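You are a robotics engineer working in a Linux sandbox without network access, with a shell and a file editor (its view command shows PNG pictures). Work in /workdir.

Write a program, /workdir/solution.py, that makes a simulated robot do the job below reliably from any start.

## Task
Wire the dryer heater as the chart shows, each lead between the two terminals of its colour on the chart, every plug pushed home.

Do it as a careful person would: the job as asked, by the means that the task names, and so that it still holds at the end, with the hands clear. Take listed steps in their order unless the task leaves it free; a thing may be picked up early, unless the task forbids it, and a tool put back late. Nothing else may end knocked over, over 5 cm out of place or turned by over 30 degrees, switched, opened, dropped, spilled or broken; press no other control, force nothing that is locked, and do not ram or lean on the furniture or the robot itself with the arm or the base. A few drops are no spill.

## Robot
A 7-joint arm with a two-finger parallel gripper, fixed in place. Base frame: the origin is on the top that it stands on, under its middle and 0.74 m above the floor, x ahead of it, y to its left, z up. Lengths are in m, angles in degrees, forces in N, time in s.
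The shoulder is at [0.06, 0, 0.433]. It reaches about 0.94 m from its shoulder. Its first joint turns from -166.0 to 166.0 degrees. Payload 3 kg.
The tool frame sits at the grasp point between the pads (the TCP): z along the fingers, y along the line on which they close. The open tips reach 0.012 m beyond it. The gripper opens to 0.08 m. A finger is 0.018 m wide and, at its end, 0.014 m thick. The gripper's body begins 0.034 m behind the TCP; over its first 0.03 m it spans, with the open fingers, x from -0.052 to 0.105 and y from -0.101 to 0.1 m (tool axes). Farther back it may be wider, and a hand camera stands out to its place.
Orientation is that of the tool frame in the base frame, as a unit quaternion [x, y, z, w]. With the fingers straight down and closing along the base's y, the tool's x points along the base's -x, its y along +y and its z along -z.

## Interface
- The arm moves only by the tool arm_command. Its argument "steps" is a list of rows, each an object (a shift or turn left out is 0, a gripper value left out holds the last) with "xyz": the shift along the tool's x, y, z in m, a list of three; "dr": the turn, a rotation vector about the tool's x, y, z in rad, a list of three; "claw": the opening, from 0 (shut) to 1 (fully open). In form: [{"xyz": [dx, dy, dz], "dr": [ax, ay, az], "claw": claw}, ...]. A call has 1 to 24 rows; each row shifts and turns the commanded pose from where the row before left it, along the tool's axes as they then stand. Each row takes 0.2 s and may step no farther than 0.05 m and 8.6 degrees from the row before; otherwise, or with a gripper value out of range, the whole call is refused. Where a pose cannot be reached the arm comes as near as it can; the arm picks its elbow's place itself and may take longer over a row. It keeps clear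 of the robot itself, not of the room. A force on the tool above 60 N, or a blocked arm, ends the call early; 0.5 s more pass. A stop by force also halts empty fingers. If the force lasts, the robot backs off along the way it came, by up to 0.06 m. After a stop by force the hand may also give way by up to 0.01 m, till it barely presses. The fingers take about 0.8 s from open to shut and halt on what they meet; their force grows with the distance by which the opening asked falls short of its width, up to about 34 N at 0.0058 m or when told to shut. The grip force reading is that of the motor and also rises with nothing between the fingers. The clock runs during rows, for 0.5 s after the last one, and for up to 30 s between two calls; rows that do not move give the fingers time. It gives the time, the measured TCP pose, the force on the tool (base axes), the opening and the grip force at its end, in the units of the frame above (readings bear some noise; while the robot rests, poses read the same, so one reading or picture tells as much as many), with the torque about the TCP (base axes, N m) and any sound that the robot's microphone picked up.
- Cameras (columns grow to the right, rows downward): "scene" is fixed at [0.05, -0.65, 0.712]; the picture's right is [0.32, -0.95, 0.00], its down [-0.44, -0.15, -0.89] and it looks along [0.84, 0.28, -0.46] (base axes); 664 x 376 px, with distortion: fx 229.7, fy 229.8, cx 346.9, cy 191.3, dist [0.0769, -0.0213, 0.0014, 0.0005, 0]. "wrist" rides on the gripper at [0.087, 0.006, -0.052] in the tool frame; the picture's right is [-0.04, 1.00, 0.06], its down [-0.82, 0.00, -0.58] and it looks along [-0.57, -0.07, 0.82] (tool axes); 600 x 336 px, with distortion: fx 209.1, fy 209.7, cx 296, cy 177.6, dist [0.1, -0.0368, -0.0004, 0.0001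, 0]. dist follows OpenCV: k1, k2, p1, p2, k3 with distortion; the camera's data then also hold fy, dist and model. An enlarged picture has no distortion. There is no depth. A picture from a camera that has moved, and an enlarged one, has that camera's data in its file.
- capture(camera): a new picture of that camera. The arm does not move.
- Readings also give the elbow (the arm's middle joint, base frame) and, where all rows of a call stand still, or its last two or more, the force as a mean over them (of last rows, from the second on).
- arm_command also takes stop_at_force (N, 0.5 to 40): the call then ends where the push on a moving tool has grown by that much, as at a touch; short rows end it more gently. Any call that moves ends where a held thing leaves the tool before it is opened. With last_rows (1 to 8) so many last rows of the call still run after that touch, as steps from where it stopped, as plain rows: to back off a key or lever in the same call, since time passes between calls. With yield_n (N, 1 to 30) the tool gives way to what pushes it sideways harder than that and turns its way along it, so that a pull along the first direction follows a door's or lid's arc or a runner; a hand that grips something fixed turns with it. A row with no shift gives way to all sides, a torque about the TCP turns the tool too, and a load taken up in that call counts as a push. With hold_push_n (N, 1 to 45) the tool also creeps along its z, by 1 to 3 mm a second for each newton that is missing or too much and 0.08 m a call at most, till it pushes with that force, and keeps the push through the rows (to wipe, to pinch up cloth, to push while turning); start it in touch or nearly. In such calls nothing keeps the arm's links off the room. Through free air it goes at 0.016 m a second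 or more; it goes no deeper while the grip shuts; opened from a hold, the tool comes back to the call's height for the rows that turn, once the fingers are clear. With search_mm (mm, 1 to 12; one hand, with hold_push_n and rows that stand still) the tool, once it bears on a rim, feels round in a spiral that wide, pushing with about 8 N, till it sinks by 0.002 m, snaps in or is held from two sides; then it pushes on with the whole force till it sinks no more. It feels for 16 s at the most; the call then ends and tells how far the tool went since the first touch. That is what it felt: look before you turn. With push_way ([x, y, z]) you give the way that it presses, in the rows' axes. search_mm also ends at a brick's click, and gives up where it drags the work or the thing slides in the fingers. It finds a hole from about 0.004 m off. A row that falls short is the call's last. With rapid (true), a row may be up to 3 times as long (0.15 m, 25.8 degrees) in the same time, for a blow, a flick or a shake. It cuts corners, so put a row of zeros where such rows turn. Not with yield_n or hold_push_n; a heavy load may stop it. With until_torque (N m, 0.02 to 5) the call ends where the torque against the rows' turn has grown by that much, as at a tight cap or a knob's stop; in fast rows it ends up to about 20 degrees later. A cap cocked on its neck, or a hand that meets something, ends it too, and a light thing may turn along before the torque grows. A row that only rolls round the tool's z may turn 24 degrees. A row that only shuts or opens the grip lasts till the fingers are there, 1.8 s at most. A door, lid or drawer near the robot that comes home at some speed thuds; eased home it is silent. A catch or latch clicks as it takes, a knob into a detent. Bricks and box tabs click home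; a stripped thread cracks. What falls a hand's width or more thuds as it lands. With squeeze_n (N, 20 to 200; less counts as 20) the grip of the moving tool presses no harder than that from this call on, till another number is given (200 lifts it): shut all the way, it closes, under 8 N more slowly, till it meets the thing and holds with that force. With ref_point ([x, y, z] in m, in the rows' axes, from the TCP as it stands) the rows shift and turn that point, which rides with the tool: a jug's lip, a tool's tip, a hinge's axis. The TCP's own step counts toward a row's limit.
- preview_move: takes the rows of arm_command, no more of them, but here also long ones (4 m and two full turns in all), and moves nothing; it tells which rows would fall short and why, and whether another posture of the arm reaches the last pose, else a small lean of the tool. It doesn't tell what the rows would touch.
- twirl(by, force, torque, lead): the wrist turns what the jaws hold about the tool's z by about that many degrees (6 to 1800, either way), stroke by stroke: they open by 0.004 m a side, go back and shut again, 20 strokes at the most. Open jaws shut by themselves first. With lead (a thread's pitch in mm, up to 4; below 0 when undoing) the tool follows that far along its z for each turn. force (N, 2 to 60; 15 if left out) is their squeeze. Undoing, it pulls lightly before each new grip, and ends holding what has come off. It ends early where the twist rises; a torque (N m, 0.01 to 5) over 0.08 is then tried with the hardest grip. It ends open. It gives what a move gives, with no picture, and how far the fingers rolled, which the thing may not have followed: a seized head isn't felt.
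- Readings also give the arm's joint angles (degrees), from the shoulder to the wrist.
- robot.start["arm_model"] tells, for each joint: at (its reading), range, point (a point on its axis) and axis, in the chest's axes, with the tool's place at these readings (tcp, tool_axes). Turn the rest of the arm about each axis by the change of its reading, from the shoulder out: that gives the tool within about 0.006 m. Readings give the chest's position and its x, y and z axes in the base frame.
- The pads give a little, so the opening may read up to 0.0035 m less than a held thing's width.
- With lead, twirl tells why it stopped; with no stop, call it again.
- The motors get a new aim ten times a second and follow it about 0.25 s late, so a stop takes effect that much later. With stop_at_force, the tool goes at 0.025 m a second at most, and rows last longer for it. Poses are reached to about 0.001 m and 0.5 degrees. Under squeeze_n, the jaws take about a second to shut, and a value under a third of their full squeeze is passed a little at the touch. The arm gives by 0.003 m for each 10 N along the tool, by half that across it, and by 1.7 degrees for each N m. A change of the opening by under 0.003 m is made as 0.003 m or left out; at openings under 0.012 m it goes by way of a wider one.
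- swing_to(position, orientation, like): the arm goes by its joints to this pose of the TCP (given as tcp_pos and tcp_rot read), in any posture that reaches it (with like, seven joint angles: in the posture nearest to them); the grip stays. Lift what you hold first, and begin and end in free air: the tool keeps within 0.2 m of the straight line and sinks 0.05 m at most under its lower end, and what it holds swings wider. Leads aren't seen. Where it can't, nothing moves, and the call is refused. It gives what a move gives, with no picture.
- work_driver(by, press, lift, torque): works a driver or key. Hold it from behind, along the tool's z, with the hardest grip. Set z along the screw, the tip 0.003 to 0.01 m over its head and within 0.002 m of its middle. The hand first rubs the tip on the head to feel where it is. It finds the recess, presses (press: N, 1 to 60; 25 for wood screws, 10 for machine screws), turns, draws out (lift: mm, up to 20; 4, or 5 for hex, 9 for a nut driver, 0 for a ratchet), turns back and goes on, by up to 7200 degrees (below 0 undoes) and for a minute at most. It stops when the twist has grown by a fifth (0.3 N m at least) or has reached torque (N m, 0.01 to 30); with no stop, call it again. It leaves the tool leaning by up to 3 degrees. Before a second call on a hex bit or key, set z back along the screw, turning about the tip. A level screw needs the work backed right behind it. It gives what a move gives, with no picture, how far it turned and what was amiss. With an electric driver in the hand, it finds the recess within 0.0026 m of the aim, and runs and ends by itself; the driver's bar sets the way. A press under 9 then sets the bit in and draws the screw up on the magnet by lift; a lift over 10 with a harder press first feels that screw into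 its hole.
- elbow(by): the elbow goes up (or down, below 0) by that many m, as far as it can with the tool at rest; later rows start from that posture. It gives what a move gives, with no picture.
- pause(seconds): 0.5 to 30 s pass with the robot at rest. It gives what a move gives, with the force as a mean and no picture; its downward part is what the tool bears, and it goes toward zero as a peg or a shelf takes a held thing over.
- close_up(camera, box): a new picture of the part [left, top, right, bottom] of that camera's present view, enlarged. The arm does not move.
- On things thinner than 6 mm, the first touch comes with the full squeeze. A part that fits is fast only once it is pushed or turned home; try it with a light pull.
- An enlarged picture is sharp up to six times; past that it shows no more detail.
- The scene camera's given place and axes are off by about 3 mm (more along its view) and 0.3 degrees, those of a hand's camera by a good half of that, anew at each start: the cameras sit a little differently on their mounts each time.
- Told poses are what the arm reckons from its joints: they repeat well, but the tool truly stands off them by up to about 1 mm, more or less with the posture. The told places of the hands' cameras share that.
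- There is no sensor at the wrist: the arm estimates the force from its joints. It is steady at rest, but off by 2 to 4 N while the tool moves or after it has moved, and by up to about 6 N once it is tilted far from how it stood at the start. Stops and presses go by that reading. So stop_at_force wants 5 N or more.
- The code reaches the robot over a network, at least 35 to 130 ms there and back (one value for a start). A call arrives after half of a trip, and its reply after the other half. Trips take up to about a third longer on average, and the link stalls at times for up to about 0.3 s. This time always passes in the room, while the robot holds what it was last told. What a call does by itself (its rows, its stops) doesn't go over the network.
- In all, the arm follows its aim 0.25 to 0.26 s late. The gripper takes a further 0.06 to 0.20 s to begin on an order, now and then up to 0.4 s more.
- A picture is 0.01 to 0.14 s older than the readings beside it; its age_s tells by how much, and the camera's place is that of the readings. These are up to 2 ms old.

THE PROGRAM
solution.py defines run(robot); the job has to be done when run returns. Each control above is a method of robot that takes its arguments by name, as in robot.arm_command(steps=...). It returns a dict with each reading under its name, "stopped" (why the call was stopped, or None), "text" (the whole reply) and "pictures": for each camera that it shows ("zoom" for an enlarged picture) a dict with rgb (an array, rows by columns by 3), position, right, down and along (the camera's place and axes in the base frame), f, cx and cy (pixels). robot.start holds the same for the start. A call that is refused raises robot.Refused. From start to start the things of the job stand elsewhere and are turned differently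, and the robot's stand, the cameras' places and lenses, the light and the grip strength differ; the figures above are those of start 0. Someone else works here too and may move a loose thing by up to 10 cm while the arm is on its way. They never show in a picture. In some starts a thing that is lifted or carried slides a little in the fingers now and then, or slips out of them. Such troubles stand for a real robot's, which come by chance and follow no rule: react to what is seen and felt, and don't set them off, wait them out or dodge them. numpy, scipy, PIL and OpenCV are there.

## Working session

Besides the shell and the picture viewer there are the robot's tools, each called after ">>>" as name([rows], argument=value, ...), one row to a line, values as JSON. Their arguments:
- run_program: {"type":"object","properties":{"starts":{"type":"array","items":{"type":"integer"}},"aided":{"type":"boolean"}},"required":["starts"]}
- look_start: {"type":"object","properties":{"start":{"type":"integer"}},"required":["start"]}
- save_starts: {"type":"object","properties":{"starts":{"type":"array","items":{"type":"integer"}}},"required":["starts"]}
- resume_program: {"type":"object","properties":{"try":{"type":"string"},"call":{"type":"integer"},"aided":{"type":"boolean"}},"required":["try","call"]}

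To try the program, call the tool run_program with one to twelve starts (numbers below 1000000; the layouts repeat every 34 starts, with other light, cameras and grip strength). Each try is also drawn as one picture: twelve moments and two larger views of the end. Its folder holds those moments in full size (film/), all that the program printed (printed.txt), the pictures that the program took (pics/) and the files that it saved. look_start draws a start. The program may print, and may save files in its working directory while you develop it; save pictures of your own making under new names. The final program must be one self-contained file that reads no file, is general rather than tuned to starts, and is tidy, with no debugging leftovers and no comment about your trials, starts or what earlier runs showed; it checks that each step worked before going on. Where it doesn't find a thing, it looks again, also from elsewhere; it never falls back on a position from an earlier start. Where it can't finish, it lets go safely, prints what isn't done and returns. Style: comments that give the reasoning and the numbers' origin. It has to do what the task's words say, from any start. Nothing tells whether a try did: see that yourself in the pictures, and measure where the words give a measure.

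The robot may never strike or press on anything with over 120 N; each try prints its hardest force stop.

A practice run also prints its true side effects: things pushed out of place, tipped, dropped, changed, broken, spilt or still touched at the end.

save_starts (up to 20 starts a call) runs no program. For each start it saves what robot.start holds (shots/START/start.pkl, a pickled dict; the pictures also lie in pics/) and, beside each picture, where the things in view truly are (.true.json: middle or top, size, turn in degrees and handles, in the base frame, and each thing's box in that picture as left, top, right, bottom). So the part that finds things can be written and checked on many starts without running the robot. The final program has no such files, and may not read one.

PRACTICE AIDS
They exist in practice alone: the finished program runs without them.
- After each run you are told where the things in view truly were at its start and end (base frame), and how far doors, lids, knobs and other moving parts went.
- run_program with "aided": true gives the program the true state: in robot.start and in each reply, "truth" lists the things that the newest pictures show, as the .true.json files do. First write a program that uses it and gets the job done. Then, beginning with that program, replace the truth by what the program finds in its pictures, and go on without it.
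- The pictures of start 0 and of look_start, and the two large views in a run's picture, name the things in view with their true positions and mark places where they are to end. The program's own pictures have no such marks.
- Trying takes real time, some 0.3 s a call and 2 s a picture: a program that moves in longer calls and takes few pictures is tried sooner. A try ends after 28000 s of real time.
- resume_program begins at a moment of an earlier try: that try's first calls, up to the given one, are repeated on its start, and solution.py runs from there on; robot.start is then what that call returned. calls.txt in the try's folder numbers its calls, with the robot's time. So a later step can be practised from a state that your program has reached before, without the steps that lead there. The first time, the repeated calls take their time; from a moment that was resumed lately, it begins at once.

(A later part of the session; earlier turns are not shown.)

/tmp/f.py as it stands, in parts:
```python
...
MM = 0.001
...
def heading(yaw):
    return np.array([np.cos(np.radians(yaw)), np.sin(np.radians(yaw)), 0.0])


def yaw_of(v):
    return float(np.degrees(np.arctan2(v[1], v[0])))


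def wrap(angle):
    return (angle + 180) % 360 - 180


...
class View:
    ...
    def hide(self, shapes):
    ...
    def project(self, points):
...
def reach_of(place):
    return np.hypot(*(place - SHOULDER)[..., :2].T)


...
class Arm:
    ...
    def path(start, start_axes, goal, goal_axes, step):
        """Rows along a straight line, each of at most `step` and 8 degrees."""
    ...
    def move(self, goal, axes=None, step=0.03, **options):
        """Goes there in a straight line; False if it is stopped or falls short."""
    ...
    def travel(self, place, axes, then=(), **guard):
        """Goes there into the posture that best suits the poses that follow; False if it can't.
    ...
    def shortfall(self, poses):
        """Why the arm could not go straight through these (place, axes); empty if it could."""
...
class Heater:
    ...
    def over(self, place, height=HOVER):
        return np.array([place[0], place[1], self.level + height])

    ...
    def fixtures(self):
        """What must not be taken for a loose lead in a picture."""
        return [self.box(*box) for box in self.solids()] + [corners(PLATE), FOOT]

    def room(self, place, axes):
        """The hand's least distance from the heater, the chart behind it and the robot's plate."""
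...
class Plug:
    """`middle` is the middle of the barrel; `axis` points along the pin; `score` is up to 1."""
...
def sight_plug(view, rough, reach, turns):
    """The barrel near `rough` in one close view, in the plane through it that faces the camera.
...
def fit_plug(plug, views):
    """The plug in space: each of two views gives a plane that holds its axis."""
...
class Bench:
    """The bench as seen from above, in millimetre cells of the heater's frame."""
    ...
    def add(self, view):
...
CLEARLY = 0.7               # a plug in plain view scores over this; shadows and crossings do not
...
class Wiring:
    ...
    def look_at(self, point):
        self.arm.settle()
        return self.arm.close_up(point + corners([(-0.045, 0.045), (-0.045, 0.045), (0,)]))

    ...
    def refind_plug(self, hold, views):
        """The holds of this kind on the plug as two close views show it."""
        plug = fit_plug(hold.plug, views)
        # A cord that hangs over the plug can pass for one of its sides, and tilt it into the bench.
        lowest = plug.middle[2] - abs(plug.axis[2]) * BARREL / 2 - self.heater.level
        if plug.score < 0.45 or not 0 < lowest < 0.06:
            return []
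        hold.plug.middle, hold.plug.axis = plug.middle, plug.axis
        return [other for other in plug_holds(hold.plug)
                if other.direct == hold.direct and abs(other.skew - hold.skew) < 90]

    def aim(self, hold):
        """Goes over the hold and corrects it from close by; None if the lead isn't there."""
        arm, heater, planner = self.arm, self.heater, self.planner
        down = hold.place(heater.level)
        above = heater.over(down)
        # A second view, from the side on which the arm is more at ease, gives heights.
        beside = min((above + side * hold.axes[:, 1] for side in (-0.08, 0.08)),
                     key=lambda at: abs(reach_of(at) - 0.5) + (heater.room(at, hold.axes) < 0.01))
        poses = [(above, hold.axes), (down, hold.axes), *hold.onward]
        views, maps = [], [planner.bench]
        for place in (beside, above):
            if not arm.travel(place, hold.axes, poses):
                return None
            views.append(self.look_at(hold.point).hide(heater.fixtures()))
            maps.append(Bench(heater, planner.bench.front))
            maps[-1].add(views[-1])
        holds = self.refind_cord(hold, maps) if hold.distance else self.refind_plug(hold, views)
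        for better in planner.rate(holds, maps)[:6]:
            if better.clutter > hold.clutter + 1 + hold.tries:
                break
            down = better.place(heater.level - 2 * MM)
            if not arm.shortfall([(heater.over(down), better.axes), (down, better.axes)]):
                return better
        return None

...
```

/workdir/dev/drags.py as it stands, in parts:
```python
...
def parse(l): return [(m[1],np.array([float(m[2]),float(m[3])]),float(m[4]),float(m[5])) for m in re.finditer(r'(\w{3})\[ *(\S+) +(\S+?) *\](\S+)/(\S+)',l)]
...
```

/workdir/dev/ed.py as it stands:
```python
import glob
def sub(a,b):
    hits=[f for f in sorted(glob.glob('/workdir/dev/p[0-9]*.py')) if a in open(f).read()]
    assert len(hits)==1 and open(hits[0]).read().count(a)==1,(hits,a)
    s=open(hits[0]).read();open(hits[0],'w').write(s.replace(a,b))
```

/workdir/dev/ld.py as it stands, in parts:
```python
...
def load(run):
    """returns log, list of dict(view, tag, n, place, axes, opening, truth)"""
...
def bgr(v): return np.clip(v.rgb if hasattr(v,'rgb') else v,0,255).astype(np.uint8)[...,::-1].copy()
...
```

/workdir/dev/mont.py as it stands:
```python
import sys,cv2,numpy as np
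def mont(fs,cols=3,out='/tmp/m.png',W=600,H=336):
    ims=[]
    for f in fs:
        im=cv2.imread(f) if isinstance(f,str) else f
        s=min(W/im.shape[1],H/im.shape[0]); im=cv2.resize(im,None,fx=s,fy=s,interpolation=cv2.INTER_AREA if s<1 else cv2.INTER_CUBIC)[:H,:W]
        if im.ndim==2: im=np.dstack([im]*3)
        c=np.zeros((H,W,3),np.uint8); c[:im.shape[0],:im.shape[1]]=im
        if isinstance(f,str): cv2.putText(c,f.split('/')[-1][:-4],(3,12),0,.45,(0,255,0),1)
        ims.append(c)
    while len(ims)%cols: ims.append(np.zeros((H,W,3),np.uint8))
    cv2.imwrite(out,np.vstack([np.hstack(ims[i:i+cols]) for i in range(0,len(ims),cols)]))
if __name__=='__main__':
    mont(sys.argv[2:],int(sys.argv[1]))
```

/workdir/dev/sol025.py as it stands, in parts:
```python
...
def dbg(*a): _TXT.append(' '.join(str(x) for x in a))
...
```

>>> run_program(starts=[306,308,310,311,312,313,314,317,318,319,321,325])

```text
start 306: the program ran to its end; ended at 826 s after 567 calls; force stops 0; side effects: none; picture: runs/051_start306/film.png
truly, at the start (base frame, m): yellow lead middle [0.259, -0.015, 0.002]; yellow plug middle [0.264, 0.086, 0.005], turned -19.0 degrees; yellow plug middle [0.317, 0.068, 0.005], turned -19.0 degrees; black lead middle [0.474, -0.097, 0.004]; black plug middle [0.427, -0.003, 0.005], turned 15.0 degrees; black plug middle [0.48, 0.0, 0.006], turned 13.0 degrees; red lead middle [0.543, -0.042, 0.002]; red plug middle [0.573, 0.055, 0.005], turned -30.0 degrees; red plug middle [0.619, 0.024, 0.005], turned -33.0 degrees; blue lead middle [0.637, -0.085, 0.002]; blue plug middle [0.673, 0.01, 0.005], turned -36.0 degrees; blue plug middle [0.718, -0.023, 0.005], turned -36.0 degrees; wiring chart middle [0.435,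 0.327, 0.135], turned -7.0 degrees
truly, at the end (base frame, m): yellow lead middle [0.567, 0.005, 0.026]; yellow plug middle [0.636, 0.079, 0.042], turned -3.0 degrees; yellow plug middle [0.505, 0.086, 0.042], turned -3.0 degrees; black lead middle [0.468, 0.0, 0.023]; black plug middle [0.39, 0.092, 0.042], turned -3.0 degrees; black plug middle [0.554, 0.084, 0.042], turned -3.0 degrees; red lead middle [0.439, 0.001, 0.025]; red plug middle [0.472, 0.088, 0.042], turned -4.0 degrees; red plug middle [0.424, 0.091, 0.042], turned -3.0 degrees; blue lead middle [0.622, -0.015, 0.023]; blue plug middle [0.587, 0.082, 0.042], turned -3.0 degrees; blue plug middle [0.669, 0.077, 0.042], turned -3.0 degrees; wiring chart middle [0.435, 0.327, 0.135], turned -7.0 degrees
All eight plugs are home.
rounds 11
real 806 cpu 41

start 308: the program ran to its end; ended at 734 s after 496 calls; force stops 0; side effects: none; picture: runs/051_start308/film.png
truly, at the start (base frame, m): yellow lead middle [0.363, 0.232, -0.007]; yellow plug middle [0.261, 0.232, -0.004], turned 75.0 degrees; yellow plug middle [0.276, 0.285, -0.004], turned 75.0 degrees; black lead middle [0.314, 0.315, -0.007]; black plug middle [0.217, 0.357, -0.004], turned 40.0 degrees; black plug middle [0.26, 0.393, -0.004], turned 40.0 degrees; red lead middle [0.341, 0.444, -0.007]; red plug middle [0.266, 0.513, -0.004], turned 32.0 degrees; red plug middle [0.313, 0.542, -0.004], turned 32.0 degrees; blue lead middle [0.446, 0.584, -0.007]; blue plug middle [0.346, 0.601, -0.004], turned 65.0 degrees; blue plug middle [0.369, 0.652, -0.004], turned 65.0 degrees
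truly, at the end (base frame, m): yellow lead middle [0.298, 0.477, 0.024]; yellow plug middle [0.263, 0.573, 0.034], turned 60.0 degrees; yellow plug middle [0.195, 0.457, 0.034], turned 60.0 degrees; black lead middle [0.256, 0.39, 0.014]; black plug middle [0.135, 0.354, 0.034], turned 60.0 degrees; black plug middle [0.22, 0.5, 0.034], turned 60.0 degrees; red lead middle [0.25, 0.361, 0.017]; red plug middle [0.152, 0.383, 0.034], turned 60.0 degrees; red plug middle [0.178, 0.427, 0.034], turned 60.0 degrees; blue lead middle [0.341, 0.518, 0.015]; blue plug middle [0.238, 0.53, 0.034], turned 60.0 degrees; blue plug middle [0.28, 0.603, 0.034], turned 60.0 degrees; wiring chart middle [-0.045, 0.564, 0.118], turned 62.0 degrees
All eight plugs are home.
rounds 10
real 712 cpu 40

start 310: the program ran to its end; ended at 1010 s after 706 calls; force stops 0; side effects: none; picture: runs/051_start310/film.png
truly, at the start (base frame, m): yellow lead middle [0.39, -0.014, 0.0]; yellow plug middle [0.335, 0.072, 0.003], turned 17.0 degrees; yellow plug middle [0.389, 0.088, 0.003], turned 17.0 degrees; black lead middle [0.47, -0.01, 0.0]; black plug middle [0.468, 0.092, 0.003], turned -14.0 degrees; black plug middle [0.521, 0.079, 0.003], turned -18.0 degrees; red lead middle [0.551, 0.022, 0.0]; red plug middle [0.567, 0.123, 0.003], turned -25.0 degrees; red plug middle [0.618, 0.099, 0.003], turned -25.0 degrees; blue lead middle [0.768, -0.031, 0.0]; blue plug middle [0.699, 0.045, 0.003], turned 26.0 degrees; blue plug middle [0.749, 0.07, 0.003], turned 26.0 degrees
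truly, at the end (base frame, m): yellow lead middle [0.582, 0.087, 0.026]; yellow plug middle [0.635, 0.172, 0.041], turned 7.0 degrees; yellow plug middle [0.502, 0.154, 0.041], turned 8.0 degrees; black lead middle [0.475, 0.067, 0.035]; black plug middle [0.384, 0.139, 0.041], turned -172.0 degrees; black plug middle [0.551, 0.161, 0.041], turned 7.0 degrees; red lead middle [0.455, 0.052, 0.021]; red plug middle [0.418, 0.144, 0.041], turned 7.0 degrees; red plug middle [0.468, 0.15, 0.041], turned 8.0 degrees; blue lead middle [0.639, 0.076, 0.021]; blue plug middle [0.586, 0.165, 0.041], turned 7.0 degrees; blue plug middle [0.669, 0.176, 0.041], turned 7.0 degrees; wiring chart middle [0.452, 0.42, 0.14], turned 14.0 degrees
All eight plugs are home.
rounds 14
real 1063 cpu 60

start 311: the program ran to its end; ended at 891 s after 634 calls; force stops 0; side effects: none; picture: runs/051_start311/film.png
truly, at the start (base frame, m): yellow lead middle [0.465, 0.598, -0.004]; yellow plug middle [0.554, 0.549, 0.0], turned -135.0 degrees; yellow plug middle [0.515, 0.509, 0.0], turned -135.0 degrees; black lead middle [0.359, 0.549, -0.004]; black plug middle [0.442, 0.488, 0.0], turned -142.0 degrees; black plug middle [0.398, 0.454, 0.0], turned -142.0 degrees; red lead middle [0.245, 0.437, -0.003]; red plug middle [0.344, 0.41, 0.0], turned -120.0 degrees; red plug middle [0.316, 0.362, 0.0], turned -120.0 degrees; blue lead middle [0.185, 0.398, -0.003]; blue plug middle [0.218, 0.305, 0.0], turned -178.0 degrees; blue plug middle [0.162, 0.293, 0.0], turned -178.0 degrees
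truly, at the end (base frame, m): yellow lead middle [0.316, 0.391, 0.025]; yellow plug middle [0.323, 0.286, 0.038], turned -136.0 degrees; yellow plug middle [0.422, 0.384, 0.038], turned -135.0 degrees; black lead middle [0.386, 0.471, 0.017]; black plug middle [0.51, 0.471, 0.038], turned -135.0 degrees; black plug middle [0.385, 0.348, 0.038], turned -136.0 degrees; red lead middle [0.425, 0.501, 0.024]; red plug middle [0.448, 0.41, 0.038], turned -136.0 degrees; red plug middle [0.484, 0.446, 0.039], turned -136.0 degrees; blue lead middle [0.262, 0.361, 0.018]; blue plug middle [0.36, 0.323, 0.038], turned -135.0 degrees; blue plug middle [0.297, 0.261, 0.038], turned -135.0 degrees
All eight plugs are home.
rounds 11
real 871 cpu 44

start 312: the program ran to its end; ended at 993 s after 736 calls; force stops 0; side effects: none; picture: runs/051_start312/film.png
truly, at the start (base frame, m): yellow lead middle [0.222, -0.1, -0.002]; yellow plug middle [0.217, 0.002, 0.001], turned -13.0 degrees; yellow plug middle [0.271, -0.011, 0.001], turned -13.0 degrees; black lead middle [0.422, -0.011, -0.002]; black plug middle [0.339, 0.048, 0.001], turned 39.0 degrees; black plug middle [0.383, 0.083, 0.001], turned 38.0 degrees; red lead middle [0.484, -0.059, -0.001]; red plug middle [0.475, 0.042, 0.001], turned -8.0 degrees; red plug middle [0.53, 0.032, 0.001], turned -13.0 degrees; blue lead middle [0.666, -0.015, -0.002]; blue plug middle [0.648, 0.085, 0.001], turned -6.0 degrees; blue plug middle [0.704, 0.08, 0.001], turned -6.0 degrees; wiring chart middle [0.329, 0.354, 0.131], turned 12.0 degrees
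truly, at the end (base frame, m): yellow lead middle [0.517, 0.064, 0.028]; yellow plug middle [0.566, 0.156, 0.039], turned 13.0 degrees; yellow plug middle [0.433, 0.127, 0.039], turned 12.0 degrees; black lead middle [0.427, 0.098, 0.044]; black plug middle [0.317, 0.101, 0.038], turned 14.0 degrees; black plug middle [0.483, 0.138, 0.039], turned 12.0 degrees; red lead middle [0.396, 0.021, 0.017]; red plug middle [0.35, 0.109, 0.039], turned 12.0 degrees; red plug middle [0.399, 0.119, 0.038], turned 13.0 degrees; blue lead middle [0.578, 0.061, 0.019]; blue plug middle [0.517, 0.145, 0.039], turned 12.0 degrees; blue plug middle [0.6, 0.164, 0.039], turned 13.0 degrees; wiring chart middle [0.329, 0.354, 0.131], turned 12.0 degrees
All eight plugs are home.
rounds 12
real 1133 cpu 41

start 313: the program ran to its end; ended at 723 s after 503 calls; force stops 0; side effects: none; picture: runs/051_start313/film.png
truly, at the start (base frame, m): yellow lead middle [0.34, 0.193, -0.001]; yellow plug middle [0.239, 0.18, 0.002], turned 81.0 degrees; yellow plug middle [0.248, 0.236, 0.002], turned 81.0 degrees; black lead middle [0.419, 0.304, -0.001]; black plug middle [0.325, 0.344, 0.002], turned 51.0 degrees; black plug middle [0.36, 0.387, 0.002], turned 51.0 degrees; red lead middle [0.512, 0.417, 0.001]; red plug middle [0.413, 0.419, 0.002], turned 73.0 degrees; red plug middle [0.422, 0.468, 0.002], turned 72.0 degrees; blue lead middle [0.529, 0.447, -0.001]; blue plug middle [0.448, 0.512, 0.002], turned 36.0 degrees; blue plug middle [0.495, 0.542, 0.002], turned 37.0 degrees; wiring chart middle [0.058, 0.592, 0.128], turned 39.0 degrees
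truly, at the end (base frame, m): yellow lead middle [0.371, 0.431, 0.026]; yellow plug middle [0.355, 0.531, 0.039], turned 49.0 degrees; yellow plug middle [0.267, 0.43, 0.039], turned 49.0 degrees; black lead middle [0.31, 0.346, 0.019]; black plug middle [0.189, 0.341, 0.039], turned 49.0 degrees; black plug middle [0.299, 0.468, 0.039], turned 49.0 degrees; red lead middle [0.299, 0.322, 0.02]; red plug middle [0.212, 0.367, 0.039], turned 49.0 degrees; red plug middle [0.244, 0.404, 0.039], turned 48.0 degrees; blue lead middle [0.421, 0.461, 0.023]; blue plug middle [0.322, 0.493, 0.039], turned 49.0 degrees; blue plug middle [0.377, 0.557, 0.039], turned 48.0 degrees; wiring chart middle [0.058, 0.592, 0.128], turned 39.0 degrees
All eight plugs are home.
rounds 10
real 701 cpu 40

start 314: the program ran to its end; ended at 968 s after 659 calls; force stops 0; side effects: none; picture: runs/051_start314/film.png
truly, at the start (base frame, m): yellow lead middle [0.297, 0.001, -0.005]; yellow plug middle [0.314, 0.101, -0.002], turned -26.0 degrees; yellow plug middle [0.365, 0.077, -0.002], turned -26.0 degrees; black lead middle [0.497, -0.024, -0.005]; black plug middle [0.468, 0.075, -0.002], turned 0.0 degrees; black plug middle [0.524, 0.075, -0.002], turned 0.0 degrees; red lead middle [0.584, -0.054, -0.005]; red plug middle [0.558, 0.045, -0.002], turned -2.0 degrees; red plug middle [0.614, 0.044, -0.002], turned -2.0 degrees; blue lead middle [0.83, 0.092, -0.005]; blue plug middle [0.753, 0.16, -0.002], turned 32.0 degrees; blue plug middle [0.801, 0.19, -0.002], turned 32.0 degrees; wiring chart middle [0.574, 0.351, 0.123], turned 0.0 degrees
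truly, at the end (base frame, m): yellow lead middle [0.575, 0.054, 0.019]; yellow plug middle [0.634, 0.136, 0.036], turned 5.0 degrees; yellow plug middle [0.499, 0.124, 0.036], turned 6.0 degrees; black lead middle [0.469, 0.033, 0.019]; black plug middle [0.379, 0.114, 0.036], turned 5.0 degrees; black plug middle [0.549, 0.129, 0.036], turned 6.0 degrees; red lead middle [0.448, 0.024, 0.015]; red plug middle [0.414, 0.117, 0.036], turned 5.0 degrees; red plug middle [0.464, 0.121, 0.036], turned 5.0 degrees; blue lead middle [0.635, 0.041, 0.016]; blue plug middle [0.584, 0.132, 0.036], turned 5.0 degrees; blue plug middle [0.669, 0.14, 0.036], turned 5.0 degrees; wiring chart middle [0.574, 0.351, 0.123], turned 0.0 degrees
All eight plugs are home.
rounds 12
real 936 cpu 44

start 317: the program ran to its end; ended at 836 s after 554 calls; force stops 0; side effects: none; picture: runs/051_start317/film.png
truly, at the start (base frame, m): yellow lead middle [0.018, -0.358, -0.001]; yellow plug middle [0.108, -0.309, 0.003], turned -77.0 degrees; yellow plug middle [0.12, -0.363, 0.003], turned -77.0 degrees; black lead middle [0.206, -0.382, 0.0]; black plug middle [0.282, -0.313, 0.003], turned -64.0 degrees; black plug middle [0.307, -0.363, 0.003], turned -64.0 degrees; red lead middle [0.208, -0.515, 0.0]; red plug middle [0.285, -0.447, 0.003], turned -65.0 degrees; red plug middle [0.309, -0.497, 0.003], turned -65.0 degrees; blue lead middle [0.356, -0.595, 0.0]; blue plug middle [0.454, -0.563, 0.003], turned -88.0 degrees; blue plug middle [0.456, -0.619, 0.003], turned -88.0 degrees; wiring chart middle [0.47, -0.143, 0.124], turned -44.0 degrees
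truly, at the end (base frame, m): yellow lead middle [0.297, -0.454, 0.029]; yellow plug middle [0.397, -0.473, 0.042], turned -60.0 degrees; yellow plug middle [0.327, -0.353, 0.042], turned -59.0 degrees; black lead middle [0.233, -0.366, 0.021]; black plug middle [0.264, -0.247, 0.042], turned -59.0 degrees; black plug middle [0.353, -0.397, 0.042], turned -60.0 degrees; red lead middle [0.218, -0.347, 0.026]; red plug middle [0.309, -0.322, 0.042], turned -60.0 degrees; red plug middle [0.282, -0.277, 0.042], turned -59.0 degrees; blue lead middle [0.321, -0.514, 0.029]; blue plug middle [0.371, -0.428, 0.042], turned 121.0 degrees; blue plug middle [0.416, -0.504, 0.042], turned 120.0 degrees; wiring chart middle [0.47, -0.143, 0.124], turned -44.0 degrees
All eight plugs are home.
rounds 10
real 815 cpu 34

start 318: the program ran to its end; ended at 783 s after 549 calls; force stops 0; side effects: none; picture: runs/051_start318/film.png
truly, at the start (base frame, m): yellow lead middle [0.289, 0.189, -0.005]; yellow plug middle [0.23, 0.272, -0.002], turned 20.0 degrees; yellow plug middle [0.282, 0.291, -0.002], turned 20.0 degrees; black lead middle [0.3, 0.381, -0.005]; black plug middle [0.199, 0.372, -0.002], turned 80.0 degrees; black plug middle [0.208, 0.427, -0.002], turned 79.0 degrees; red lead middle [0.334, 0.464, -0.005]; red plug middle [0.252, 0.525, -0.002], turned 37.0 degrees; red plug middle [0.298, 0.558, -0.002], turned 36.0 degrees; blue lead middle [0.469, 0.574, -0.005]; blue plug middle [0.367, 0.57, -0.002], turned 76.0 degrees; blue plug middle [0.38, 0.624, -0.002], turned 76.0 degrees; wiring chart middle [-0.009, 0.693, 0.132], turned 62.0 degrees
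truly, at the end (base frame, m): yellow lead middle [0.303, 0.491, 0.019]; yellow plug middle [0.274, 0.587, 0.035], turned 56.0 degrees; yellow plug middle [0.201, 0.476, 0.035], turned 57.0 degrees; black lead middle [0.255, 0.397, 0.019]; black plug middle [0.136, 0.377, 0.035], turned 57.0 degrees; black plug middle [0.228, 0.517, 0.035], turned 57.0 degrees; red lead middle [0.243, 0.378, 0.016]; red plug middle [0.182, 0.447, 0.035], turned 56.0 degrees; red plug middle [0.155, 0.405, 0.035], turned 57.0 degrees; blue lead middle [0.349, 0.528, 0.016]; blue plug middle [0.247, 0.546, 0.035], turned 57.0 degrees; blue plug middle [0.293, 0.616, 0.035], turned 57.0 degrees; wiring chart middle [-0.009, 0.693, 0.132], turned 62.0 degrees
All eight plugs are home.
rounds 10
real 751 cpu 42

start 319: the program ran to its end; ended at 820 s after 597 calls; force stops 0; side effects: none; picture: runs/051_start319/film.png
truly, at the start (base frame, m): yellow lead middle [0.339, -0.004, 0.001]; yellow plug middle [0.281, 0.079, 0.004], turned 20.0 degrees; yellow plug middle [0.333, 0.096, 0.004], turned 20.0 degrees; black lead middle [0.333, 0.108, 0.001]; black plug middle [0.351, 0.208, 0.004], turned -26.0 degrees; black plug middle [0.401, 0.183, 0.004], turned -26.0 degrees; red lead middle [0.535, 0.11, 0.001]; red plug middle [0.469, 0.187, 0.004], turned 24.0 degrees; red plug middle [0.52, 0.21, 0.004], turned 24.0 degrees; blue lead middle [0.651, 0.078, 0.001]; blue plug middle [0.679, 0.176, 0.004], turned -32.0 degrees; blue plug middle [0.726, 0.146, 0.004], turned -32.0 degrees
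truly, at the end (base frame, m): yellow lead middle [0.536, 0.155, 0.023]; yellow plug middle [0.46, 0.238, 0.04], turned 7.0 degrees; yellow plug middle [0.588, 0.254, 0.04], turned 7.0 degrees; black lead middle [0.444, 0.148, 0.027]; black plug middle [0.507, 0.244, 0.04], turned -173.0 degrees; black plug middle [0.346, 0.224, 0.04], turned -173.0 degrees; red lead middle [0.415, 0.136, 0.026]; red plug middle [0.379, 0.228, 0.04], turned 7.0 degrees; red plug middle [0.427, 0.234, 0.04], turned 7.0 degrees; blue lead middle [0.592, 0.159, 0.021]; blue plug middle [0.541, 0.248, 0.04], turned 7.0 degrees; blue plug middle [0.621, 0.258, 0.04], turned 7.0 degrees; wiring chart middle [0.5, 0.551, 0.128], turned 9.0 degrees
All eight plugs are home.
rounds 10
real 820 cpu 57

start 321: the program ran to its end; ended at 877 s after 601 calls; force stops 0; side effects: none; picture: runs/051_start321/film.png
truly, at the start (base frame, m): yellow lead middle [0.361, 0.131, -0.007]; yellow plug middle [0.26, 0.139, -0.004], turned 70.0 degrees; yellow plug middle [0.279, 0.191, -0.004], turned 70.0 degrees; black lead middle [0.473, 0.207, -0.007]; black plug middle [0.374, 0.231, -0.004], turned 60.0 degrees; black plug middle [0.402, 0.28, -0.004], turned 60.0 degrees; red lead middle [0.53, 0.292, -0.007]; red plug middle [0.462, 0.369, -0.004], turned 25.0 degrees; red plug middle [0.513, 0.393, -0.004], turned 25.0 degrees; blue lead middle [0.6, 0.388, -0.007]; blue plug middle [0.545, 0.475, -0.004], turned 16.0 degrees; blue plug middle [0.599, 0.491, -0.004], turned 16.0 degrees
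truly, at the end (base frame, m): yellow lead middle [0.467, 0.316, 0.02]; yellow plug middle [0.479, 0.418, 0.034], turned 33.0 degrees; yellow plug middle [0.366, 0.342, 0.034], turned 34.0 degrees; black lead middle [0.385, 0.25, 0.013]; black plug middle [0.265, 0.275, 0.034], turned 34.0 degrees; black plug middle [0.408, 0.37, 0.034], turned 33.0 degrees; red lead middle [0.368, 0.229, 0.015]; red plug middle [0.294, 0.295, 0.034], turned 34.0 degrees; red plug middle [0.336, 0.323, 0.034], turned 34.0 degrees; blue lead middle [0.522, 0.342, 0.021]; blue plug middle [0.508, 0.437, 0.035], turned 34.0 degrees; blue plug middle [0.437, 0.39, 0.034], turned 34.0 degrees
All eight plugs are home.
rounds 12
real 848 cpu 39

start 325: the program ran to its end; ended at 887 s after 587 calls; force stops 0; side effects: none; picture: runs/051_start325/film.png
truly, at the start (base frame, m): yellow lead middle [0.111, -0.247, 0.002]; yellow plug middle [0.166, -0.161, 0.005], turned -49.0 degrees; yellow plug middle [0.203, -0.204, 0.005], turned -49.0 degrees; black lead middle [0.221, -0.402, 0.004]; black plug middle [0.287, -0.325, 0.005], turned -57.0 degrees; black plug middle [0.32, -0.372, 0.006], turned -60.0 degrees; red lead middle [0.3, -0.378, 0.002]; red plug middle [0.374, -0.308, 0.005], turned -62.0 degrees; red plug middle [0.4, -0.357, 0.005], turned -63.0 degrees; blue lead middle [0.55, -0.47, 0.002]; blue plug middle [0.541, -0.369, 0.005], turned -11.0 degrees; blue plug middle [0.596, -0.379, 0.005], turned -11.0 degrees; wiring chart middle [0.623, -0.132, 0.137], turned -52.0 degrees
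truly, at the end (base frame, m): yellow lead middle [0.379, -0.344, 0.032]; yellow plug middle [0.48, -0.322, 0.043], turned -39.0 degrees; yellow plug middle [0.376, -0.24, 0.042], turned -37.0 degrees; black lead middle [0.295, -0.289, 0.022]; black plug middle [0.283, -0.168, 0.042], turned -38.0 degrees; black plug middle [0.415, -0.27, 0.042], turned -39.0 degrees; red lead middle [0.272, -0.28, 0.023]; red plug middle [0.31, -0.189, 0.042], turned -38.0 degrees; red plug middle [0.349, -0.219, 0.043], turned -38.0 degrees; blue lead middle [0.415, -0.392, 0.023]; blue plug middle [0.442, -0.292, 0.042], turned -38.0 degrees; blue plug middle [0.508, -0.343, 0.042], turned -38.0 degrees; wiring chart middle [0.623, -0.132, 0.137], turned -52.0 degrees
All eight plugs are home.
rounds 10
real 868 cpu 38
```

```bash
cd /workdir; dev/line <<'EOF'
306 636 79 505 86 390 92 554 84 472 88 424 91 587 82 669 77
308 263 573 195 457 135 354 220 500 152 383 178 427 238 530 280 603
310 635 172 502 154 384 139 551 161 418 144 468 150 586 165 669 176
311 323 286 422 384 510 471 385 348 448 410 484 446 360 323 297 261
312 566 156 433 127 317 101 483 138 350 109 399 119 517 145 600 164
313 355 531 267 430 189 341 299 468 212 367 244 404 322 493 377 557
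314 634 136 499 124 379 114 549 129 414 117 464 121 584 132 669 140
317 397 -473 327 -353 264 -247 353 -397 309 -322 282 -277 371 -428 416 -504
318 274 587 201 476 136 377 228 517 182 447 155 405 247 546 293 616
319 460 238 588 254 507 244 346 224 379 228 427 234 541 248 621 258
321 479 418 366 342 265 275 408 370 294 295 336 323 508 437 437 390
325 480 -322 376 -240 283 -168 415 -270 310 -189 349 -219 442 -292 508 -343
EOF
dev/ty runs/051_* | cut -c1-230
```

```text
306 8 0.8 | 308 8 0.4 | 310 8 0.6 | 311 8 0.4 | 312 8 0.7 | 313 8 0.7 | 314 8 0.8 | 317 8 0.7 | 318 8 0.5 | 319 8 0.1 | 321 8 0.5 | 325 8 0.7 | == 051_start306
== 051_start308
== 051_start310
 @503 black [-6 -132] d117 c-1.11 C T22.3 -9.3 G2.8 LAY [111 -158] 6 !529 thud S |
== 051_start311
== 051_start312
 @247 red [-3 -106] s-10 c2.52 cl0.90 z6.4 y-22 p-13.9 0.58 B 0 0 1.2 T-1.2 -8.3 G10.4 ENTER 2 [-0.2 -5.1 -0.4] SEARCH [-0.8 -0.7 -5.2] it sank and LAY [-150 -149] 0 HELD BACK stopped in row 4: the force on the tool chan
 @302 red [-99 -58] d37 s20 l12 c2.40 cl0.07 C B 20 12 0.0 T-1.3 -2.9 G3.4 LAY [-75 -193] 3 HELD BACK held back S |
 @348 red [-109 -74] d47 l12 c2.59 cl0.03 C B 0 12 0.03 T-1.4 -3.0 G3.0 LAY [-9 -203] 0 HELD BACK held back S |
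== 051_start313
 @181 red [86 -101] s10 l10 c-2.44 z4.3 y-66 p-0.9 0.72 FAILED S |
== 051_start314
== 051_start317
== 051_start318
== 051_start319
== 051_start321
 @462 blue [-136 -137] s30 c-2.03 cl0.40 z5.5 y68 p1.0 0.65 B 10 0 2.92 FAILED S |
== 051_start325
```

View /workdir/runs/051_start312/film.png

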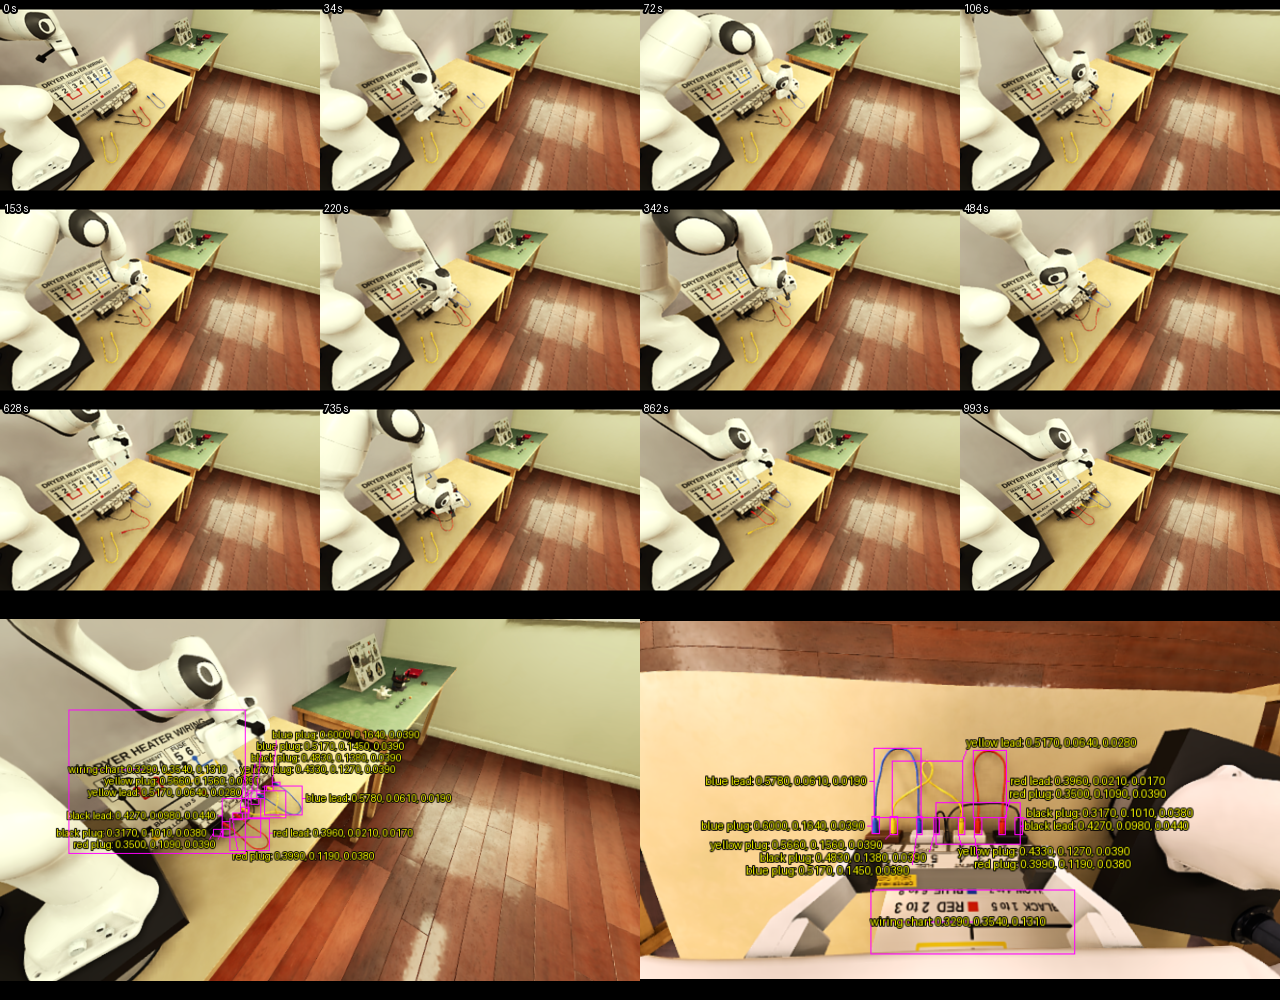

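```bash
cd /workdir/dev; cat > /tmp/t.py <<'EOF'
import sys;sys.path.insert(0,'/workdir/dev')
from ld import *
ims=[]
for run,n0,col,yaw in(('050_start291',160,1,-28),('051_start312',247,1,-22)):
    L,V=load(run)
    vs=[v for v in V if v['tag']=='close' and v['n']>n0][:2]
    o,y,s=vs[0]['K']['h'];p=Plug(col,vs[0]['val']+heading(y+yaw)*.0025,heading(y+yaw))
    for v in vs:
        s_=sight_plug(v['view'],p,12*MM,np.arange(-21,22,1.5));print(run,v['n'],s_.score,wrap(yaw_of(s_.axis)-y))
        im=bgr(v['view']);a,b=v['view'].project(np.array([s_.middle-s_.axis*.012,s_.middle+s_.axis*.025])).astype(int)
        cv2.line(im,tuple(a),tuple(b),(0,255,0),1);ims.append(im)
mont(ims,2,W=600,H=336)
EOF
python3 /tmp/t.py
```

```text
050_start291 165 0.8022910952568054 -20.443656713059767
050_start291 168 0.5776296257972717 -23.60106540674269
051_start312 252 0.6303669214248657 -28.938065391248955
051_start312 255 0.6898788809776306 -20.501736418838505
```

View /tmp/m.png

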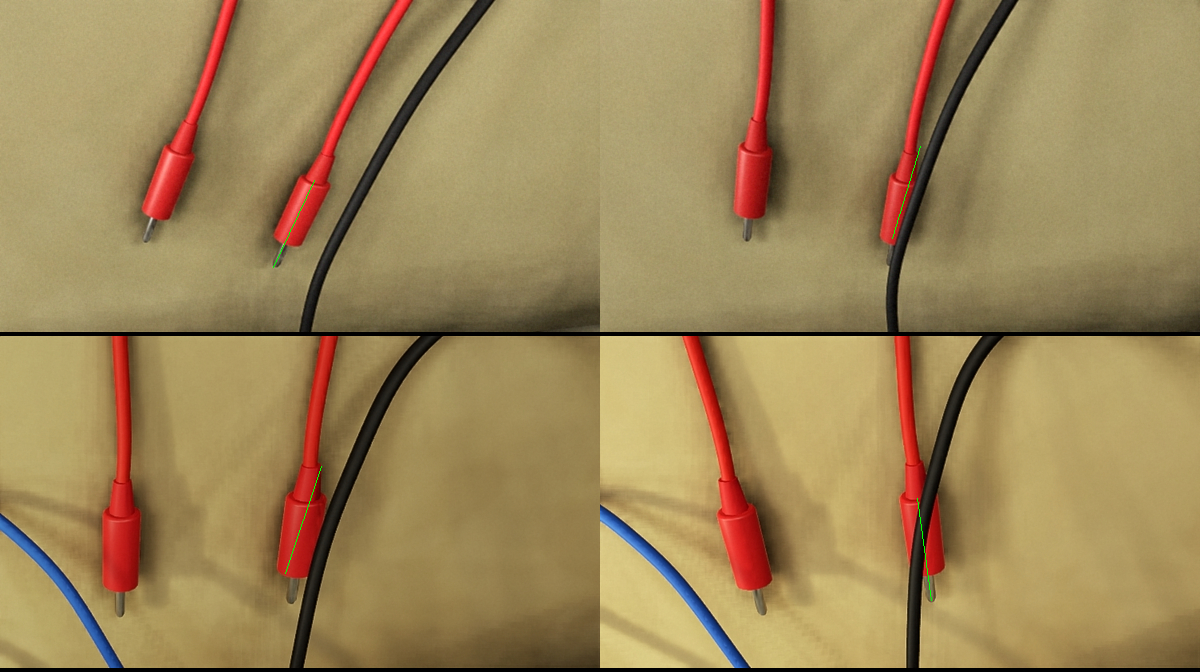

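```bash
cd /workdir/dev; python3 - <<'EOF'
from ed import sub
sub('''        """The holds of this kind on the plug as two close views show it."""
        plug = fit_plug(hold.plug, views)
''','''        """The holds of this kind on the plug as the two clearest of the close views show it."""
        plug = max((fit_plug(hold.plug, pair) for pair in itertools.combinations(views, 2)),
                   key=lambda fitted: fitted.score)
''')
sub('''        # A cord that hangs over the plug can pass for one of its sides, and tilt it into the bench.
''','''        # A fit that reaches into the bench has taken something else for a side of the barrel.
''')
sub('''        # A second view, from the side on which the arm is more at ease, gives heights.
        beside = min((above + side * hold.axes[:, 1] for side in (-0.08, 0.08)),
                     key=lambda at: abs(reach_of(at) - 0.5) + (heater.room(at, hold.axes) < 0.01))
        poses = [(above, hold.axes), (down, hold.axes), *hold.onward]
        views, maps = [], [planner.bench]
        for place in (beside, above):
            if not arm.travel(place, hold.axes, poses):
                return None
            views.append(self.look_at(hold.point).hide(heater.fixtures()))
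            maps.append(Bench(heater, planner.bench.front))
            maps[-1].add(views[-1])
''','''XXX
''')
sub('''    def aim(self, hold):
        """Goes over the hold and corrects it from close by; None if the lead isn't there."""
        arm, heater, planner = self.arm, self.heater, self.planner
        down = hold.place(heater.level)
        above = heater.over(down)
XXX
''','''    def approach(self, hold):
        """Goes over the hold and gives close views of it; none if the arm does not get there."""
        arm, heater, axes = self.arm, self.heater, hold.axes
        down = hold.place(heater.level)
        above = heater.over(down)
        # A second view, from the side on which the arm is more at ease, gives heights.
        sides = sorted((above + side * axes[:, 1] for side in (-0.08, 0.08)),
                       key=lambda at: abs(reach_of(at) - 0.5) + (heater.room(at, axes) < 0.01))
        poses, views = [(above, axes), (down, axes), *hold.onward], []
        for place in (sides[0], above):
            if not arm.travel(place, axes, poses):
                return []
            views.append(self.look_at(hold.point).hide(heater.fixtures()))
        # A cord that hangs over a plug can pass for one of its sides; a third view gets round it.
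        if (hold.distance or fit_plug(hold.plug, views).score > CLEARLY
                or heater.room(sides[1], axes) < 0.01 or arm.shortfall([(sides[1], axes)])):
            return views
        dbg('THIRD %.2f' % fit_plug(hold.plug, views).score)
        arm.move(sides[1], axes)
        views.append(self.look_at(hold.point).hide(heater.fixtures()))
        return views if arm.travel(above, axes, poses) else []

    def aim(self, hold):
        """The hold, corrected from close by; None if the lead isn't there."""
        arm, heater, planner = self.arm, self.heater, self.planner
        views, maps = self.approach(hold), [planner.bench]
        if not views:
            return None
        for view in views:
            maps.append(Bench(heater, planner.bench.front))
            maps[-1].add(view)
''')
EOF
cd ..; dev/final /tmp/f.py; dev/tx runs/0{29,30,38,40,44,47,50,51}_* 2>/dev/null | grep -E "^==|HELD BACK" | grep -B1 "HELD BACK" | grep -v "^--" | sed 's/stopped in row.*changed by/STOP/' | cut -c1-170; cat dev/tx
```

```text
1734 lines
== 029_start31
 @364 black [-246 -153] s-20 l10 c-2.04 z5.9 y77 p0.8 0.85 B -20 10 0.0 T-1.1 -7.0 G10.2 SHORT HELD BACK None LAY [-238 -91] 73 S | bla5/22
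== 029_start32 red3/16 red2/10 blu6/20 blu8/15
 @321 black [-51 -264] d35 s180 c-0.22 GUESS CORD 0 12 0.72 B 180 0 0.0 T8.7 -8.9 G2.9 LAY [136 -184] 70 HELD BACK STOP S S |
 @565 yellow [-79 -122] d77 s-20 c-1.44 CORD 0 6 0.78 B -20 0 0.0 T1.6 -10.0 G3.2 LAY [14 -181] 100 HELD BACK STOP S |
 @598 yellow [-59 -131] d67 c-1.62 CORD 0 2 0.73 T-0.8 -8.4 G3.5 LAY [-0 -196] 92 HELD BACK STOP S |
== 030_start116
 @257 red [64 -177] s10 l-4 c-2.23 z6.8 y-118 p-3.2 0.78 T-1.4 -8.3 G10.9 SHORT HELD BACK None LAY [88 -199] -103 S |
== 030_start134
 @342 black [146 -124] s-20 l-4 c-2.10 cl0.03 z8.6 y-93 p-16.8 0.79 B -30 -4 0.5 T-1.1 -10.5 G10.6 SHORT SHORT HELD BACK None LAY [178 -150] -82 S |
 @410 black [150 -139] l-4 c-2.27 z8 y-102 p-12.4 0.81 B -20 0 0.0 T-0.9 -9.5 G10.6 SHORT SHORT SHORT HELD BACK None LAY [178 -170] -93 S |
 @511 black [136 -149] s-10 l-4 c-2.04 cl0.27 z7.9 y-106 p-12.8 0.80 B -20 0 0.0 T-1.2 -9.8 G10.6 SHORT SHORT SHORT SHORT HELD BACK None LAY [163 -189] -104 SHORT S | bla
== 038_start37
 @315 red [96 -133] c-2.92 z5.5 y-69 p0.9 0.59 T-1.2 -6.7 G9.7 HELD BACK STOP LAY [43 -199] -116 S | red2/10
== 038_start38 red2/11
 @555 black [132 -64] l10 c0.95 cl4.76 z5.2 y13 p-1.4 0.59 B 0 10 1.59 T6.8 1.6 T2.1 -3.1 G10.5 HELD BACK STOP LAY [193 -150] -83 S | bla1/10
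== 038_start66 red3/15 red2/13 blu6/13 blu8/12
 @300 black [-73 -203] d57 c-1.07 CORD -1 22 0.5 B 0 0 0.27 T19.5 -8.1 G2.5 LAY [165 -144] -29 HELD BACK STOP S |
== 038_start67
 @672 yellow [-125 -90] d37 s180 l-35 c9.59 cl6.37 CORD 0 -4 0.49 B 180 -35 1.77 T-1.6 -3.2 G1.8 LAY [-154 -191] -180 HELD BACK STOP S |
 @1129 yellow [-50 -117] s-10 l-4 c-1.04 cl1.61 z12.5 y107 p-25.6 0.54 B -10 -4 0.08 T6.8 -6.8 G10.4 HELD BACK STOP S S |
 @1229 yellow [-42 -115] c2.11 cl4.07 z20.5 y-65 p19.3 0.65 B 0 10 0.37 T11.2 -8.5 G10.4 HELD BACK STOP LAY [163 -199] -104 !1262 the force on the tool passed its limit a
 @1291 yellow [-22 -107] d37 s200 l12 c4.07 cl5.17 CORD -2 22 0.49 B 200 12 1.18 T18.4 -9.2 G3.6 LAY [-121 -187] -78 HELD BACK STOP S S |
 @1363 yellow [-42 -119] l10 c6.79 cl9.28 z16.2 y-53 p27.6 0.47 B -10 10 0.81 T6.9 -8.1 G10.4 !1384 the force on the tool passed its limit at 66 N (the readin HELD BACK t
 @1422 yellow [-56 -130] l-4 c2.48 cl4.30 z15.9 y131 p-33.1 0.65 B 0 -4 0.55 T8.3 -9.0 G10.2 !1450 stopped in row 2: the arm was blocked; the commanded pose HELD BACK sto
== 044_start205
 @266 red [17 -54] s10 l10 c1.42 z5 y-24 p-3.1 0.66 B 10 10 0.0 T-1.1 -6.2 G9.7 ENTER 2 [-1 -5 0.2] SEARCH [0.1 2.1 -1.2] it sank and LAY [30 -150] 0 HELD BACK STOP SNAG 
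== 047_start241
 @337 red [102 -135] c-2.81 cl0.16 z5 y-69 p1.8 0.73 T-1.3 -6.2 G9.8 HELD BACK STOP SNAG 0 S |
== 047_start264 bla1/17 bla5/14
 @223 red [-90 -125] d67 s160 c-0.16 cl1.47 CORD 0 14 0.76 B 160 0 0.0 T11 -8.6 G2.2 LAY [-36 -178] 70 HELD BACK STOP S | yel4/13 yel7/17 red3/20
== 047_start269
 @164 red [-19 -121] d107 c2.60 CORD 0 0 0.73 T-1.3 -6.9 G3.3 LAY [-52 -225] -60 HELD BACK STOP S S |
== 050_start275
 @571 red [90 -123] s-10 c-2.68 z4.9 y-65 p0.6 0.71 B -10 0 0.0 T-1 -5.9 G9.7 HELD BACK STOP LAY [148 -199] -104 S | red2/24
== 050_start281 red2/16 red3/16
 @463 black [-85 -128] d47 c4.41 cl0.19 CORD 0 -4 0.7 T-1 -2.6 G3.0 LAY [209 -197] 6 HELD BACK held back SNAG 0 SNAG 0.1 SNAG -0.1 S |
== 050_start291
 @160 red [15 -72] s10 c1.26 cl0.40 z1.9 y-28 p17.0 0.59 B 10 10 0.1 T-1 -2.2 G9.9 ENTER 2 [-0.4 -2.1 -0.1] SEARCH [0.2 1.8 4.9] it sank and LAY [-135 -150] 0 HELD BACK S
 @214 red [-102 -65] d47 c2.15 CORD 0 -4 0.76 T-0.9 -2.5 G2.6 LAY [-55 -205] 0 HELD BACK STOP S |
 @383 red [-102 -83] d57 c3.73 CORD 1 -2 0.77 T-0.6 -4.2 G2.9 LAY [-10 -216] -6 HELD BACK held back S |
 @626 red [-62 -143] d130 c1.43 cl0.13 GUESS CORD 0 44 0.43 T39.8 -9.8 G2.6 LAY [-44 -128] 51 HELD BACK STOP SNAG 0 S |
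== 051_start312 blu6/20 blu8/18 bla5/20 bla1/21
 @247 red [-3 -106] s-10 c2.52 cl0.90 z6.4 y-22 p-13.9 0.58 B 0 0 1.2 T-1.2 -8.3 G10.4 ENTER 2 [-0.2 -5.1 -0.4] SEARCH [-0.8 -0.7 -5.2] it sank and LAY [-150 -149] 0 HELD
 @302 red [-99 -58] d37 s20 l12 c2.40 cl0.07 CORD 1 -4 0.76 B 20 12 0.0 T-1.3 -2.9 G3.4 LAY [-75 -193] 3 HELD BACK held back S |
 @348 red [-109 -74] d47 l12 c2.59 cl0.03 CORD 1 -4 0.72 B 0 12 0.03 T-1.4 -3.0 G3.0 LAY [-9 -203] 0 HELD BACK held back S |
#!/usr/bin/env python3
# compact log; plain rounds are one word each.  -v: everything
import sys,re
full='-v' in sys.argv
for r in [a for a in sys.argv[1:] if a[0]!='-']:
    r=r.split('/')[-1];rounds=[''];n=0
    for l in open(f'/workdir/runs/{r}/dbg.txt'):
        m=re.match(r' +#(\d+)',l)
        if m: n=int(m[1])
        if m and ('thud' in l or ' pop' in l or 'limit' in l or 'left' in l or 'blocked' in l): rounds[-1]+=f' !{n}'+l[l.rindex(']')+1:].rstrip()[:60]
        if l.startswith('SURVEY'): sn=n;rounds[-1]+=' S'
        if not re.match('[A-Z]',l) or l.startswith(('SURVEY','BURDEN','FLIP')): continue
        l=re.sub(r'\.(?=[ \]])','',re.sub(' +',' ',l.strip())).replace('[ ','[').replace(' ]',']').replace("{'snap'}",'snap')
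        l=l.replace('dist 0 ','').replace('skew 0 ','').replace('lean 0 ','').replace('clutter 0.00','').replace('BETTER 0 0 0.0','').replace('score ','').replace('pitch ','p').replace('yaw ','y').replace('BETTER','B').replace('clutter ','cl').replace('cost ','c').replace('dist ','d').replace('skew ','s').replace('lean ','l')
        l=re.sub(r'TOUCH \[\S+ \S+ (\S+)\]',r'T\1',l);l=re.sub(r'FIT \[\S+ \S+ (\S+)\]',r'z\1',l);l=re.sub(r'GAP (\d) \[\S+ (\S+) \S+\]',r'g\1:\2',l)
        l=re.sub(r'GRIP (\S+)',lambda m:'G%.1f'%(1000*float(m[1])),l)
        if l.startswith('HOLD'): rounds.append(f'@{sn} '+l[5:])
        elif l.startswith('CHECK'): rounds.append(l)
        else: rounds[-1]+=' '+l[:60]
    out='== '+r
    for t in rounds:
        m=re.fullmatch(r'@\d+ (\w{3})\w* [^TF]* T\S+ \S+ G\S+(?: VIA \S+)? ENTER (\d) \[[^\]]*\] PUSH \S+ (\d+)N snap( S)?',t)
        if not full and t.startswith('CHECK'): t=re.sub(r' g\d:(-[012]\.\d|0\.[0-4]) 0\.[6-9]\d?\b',' .',t)
        out+=f" {m[1]}{m[2]}/{m[3]}"+"v"*("VIA" in t) if m and not full else '\n  '+t+' |' if t.strip()!='S' else ''
    print(re.sub(' +',' ',out))
```

```bash
cd /workdir; dev/mk; python3 -c "import ast;ast.parse(open('solution.py').read())"
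```

```text
(no output)
```

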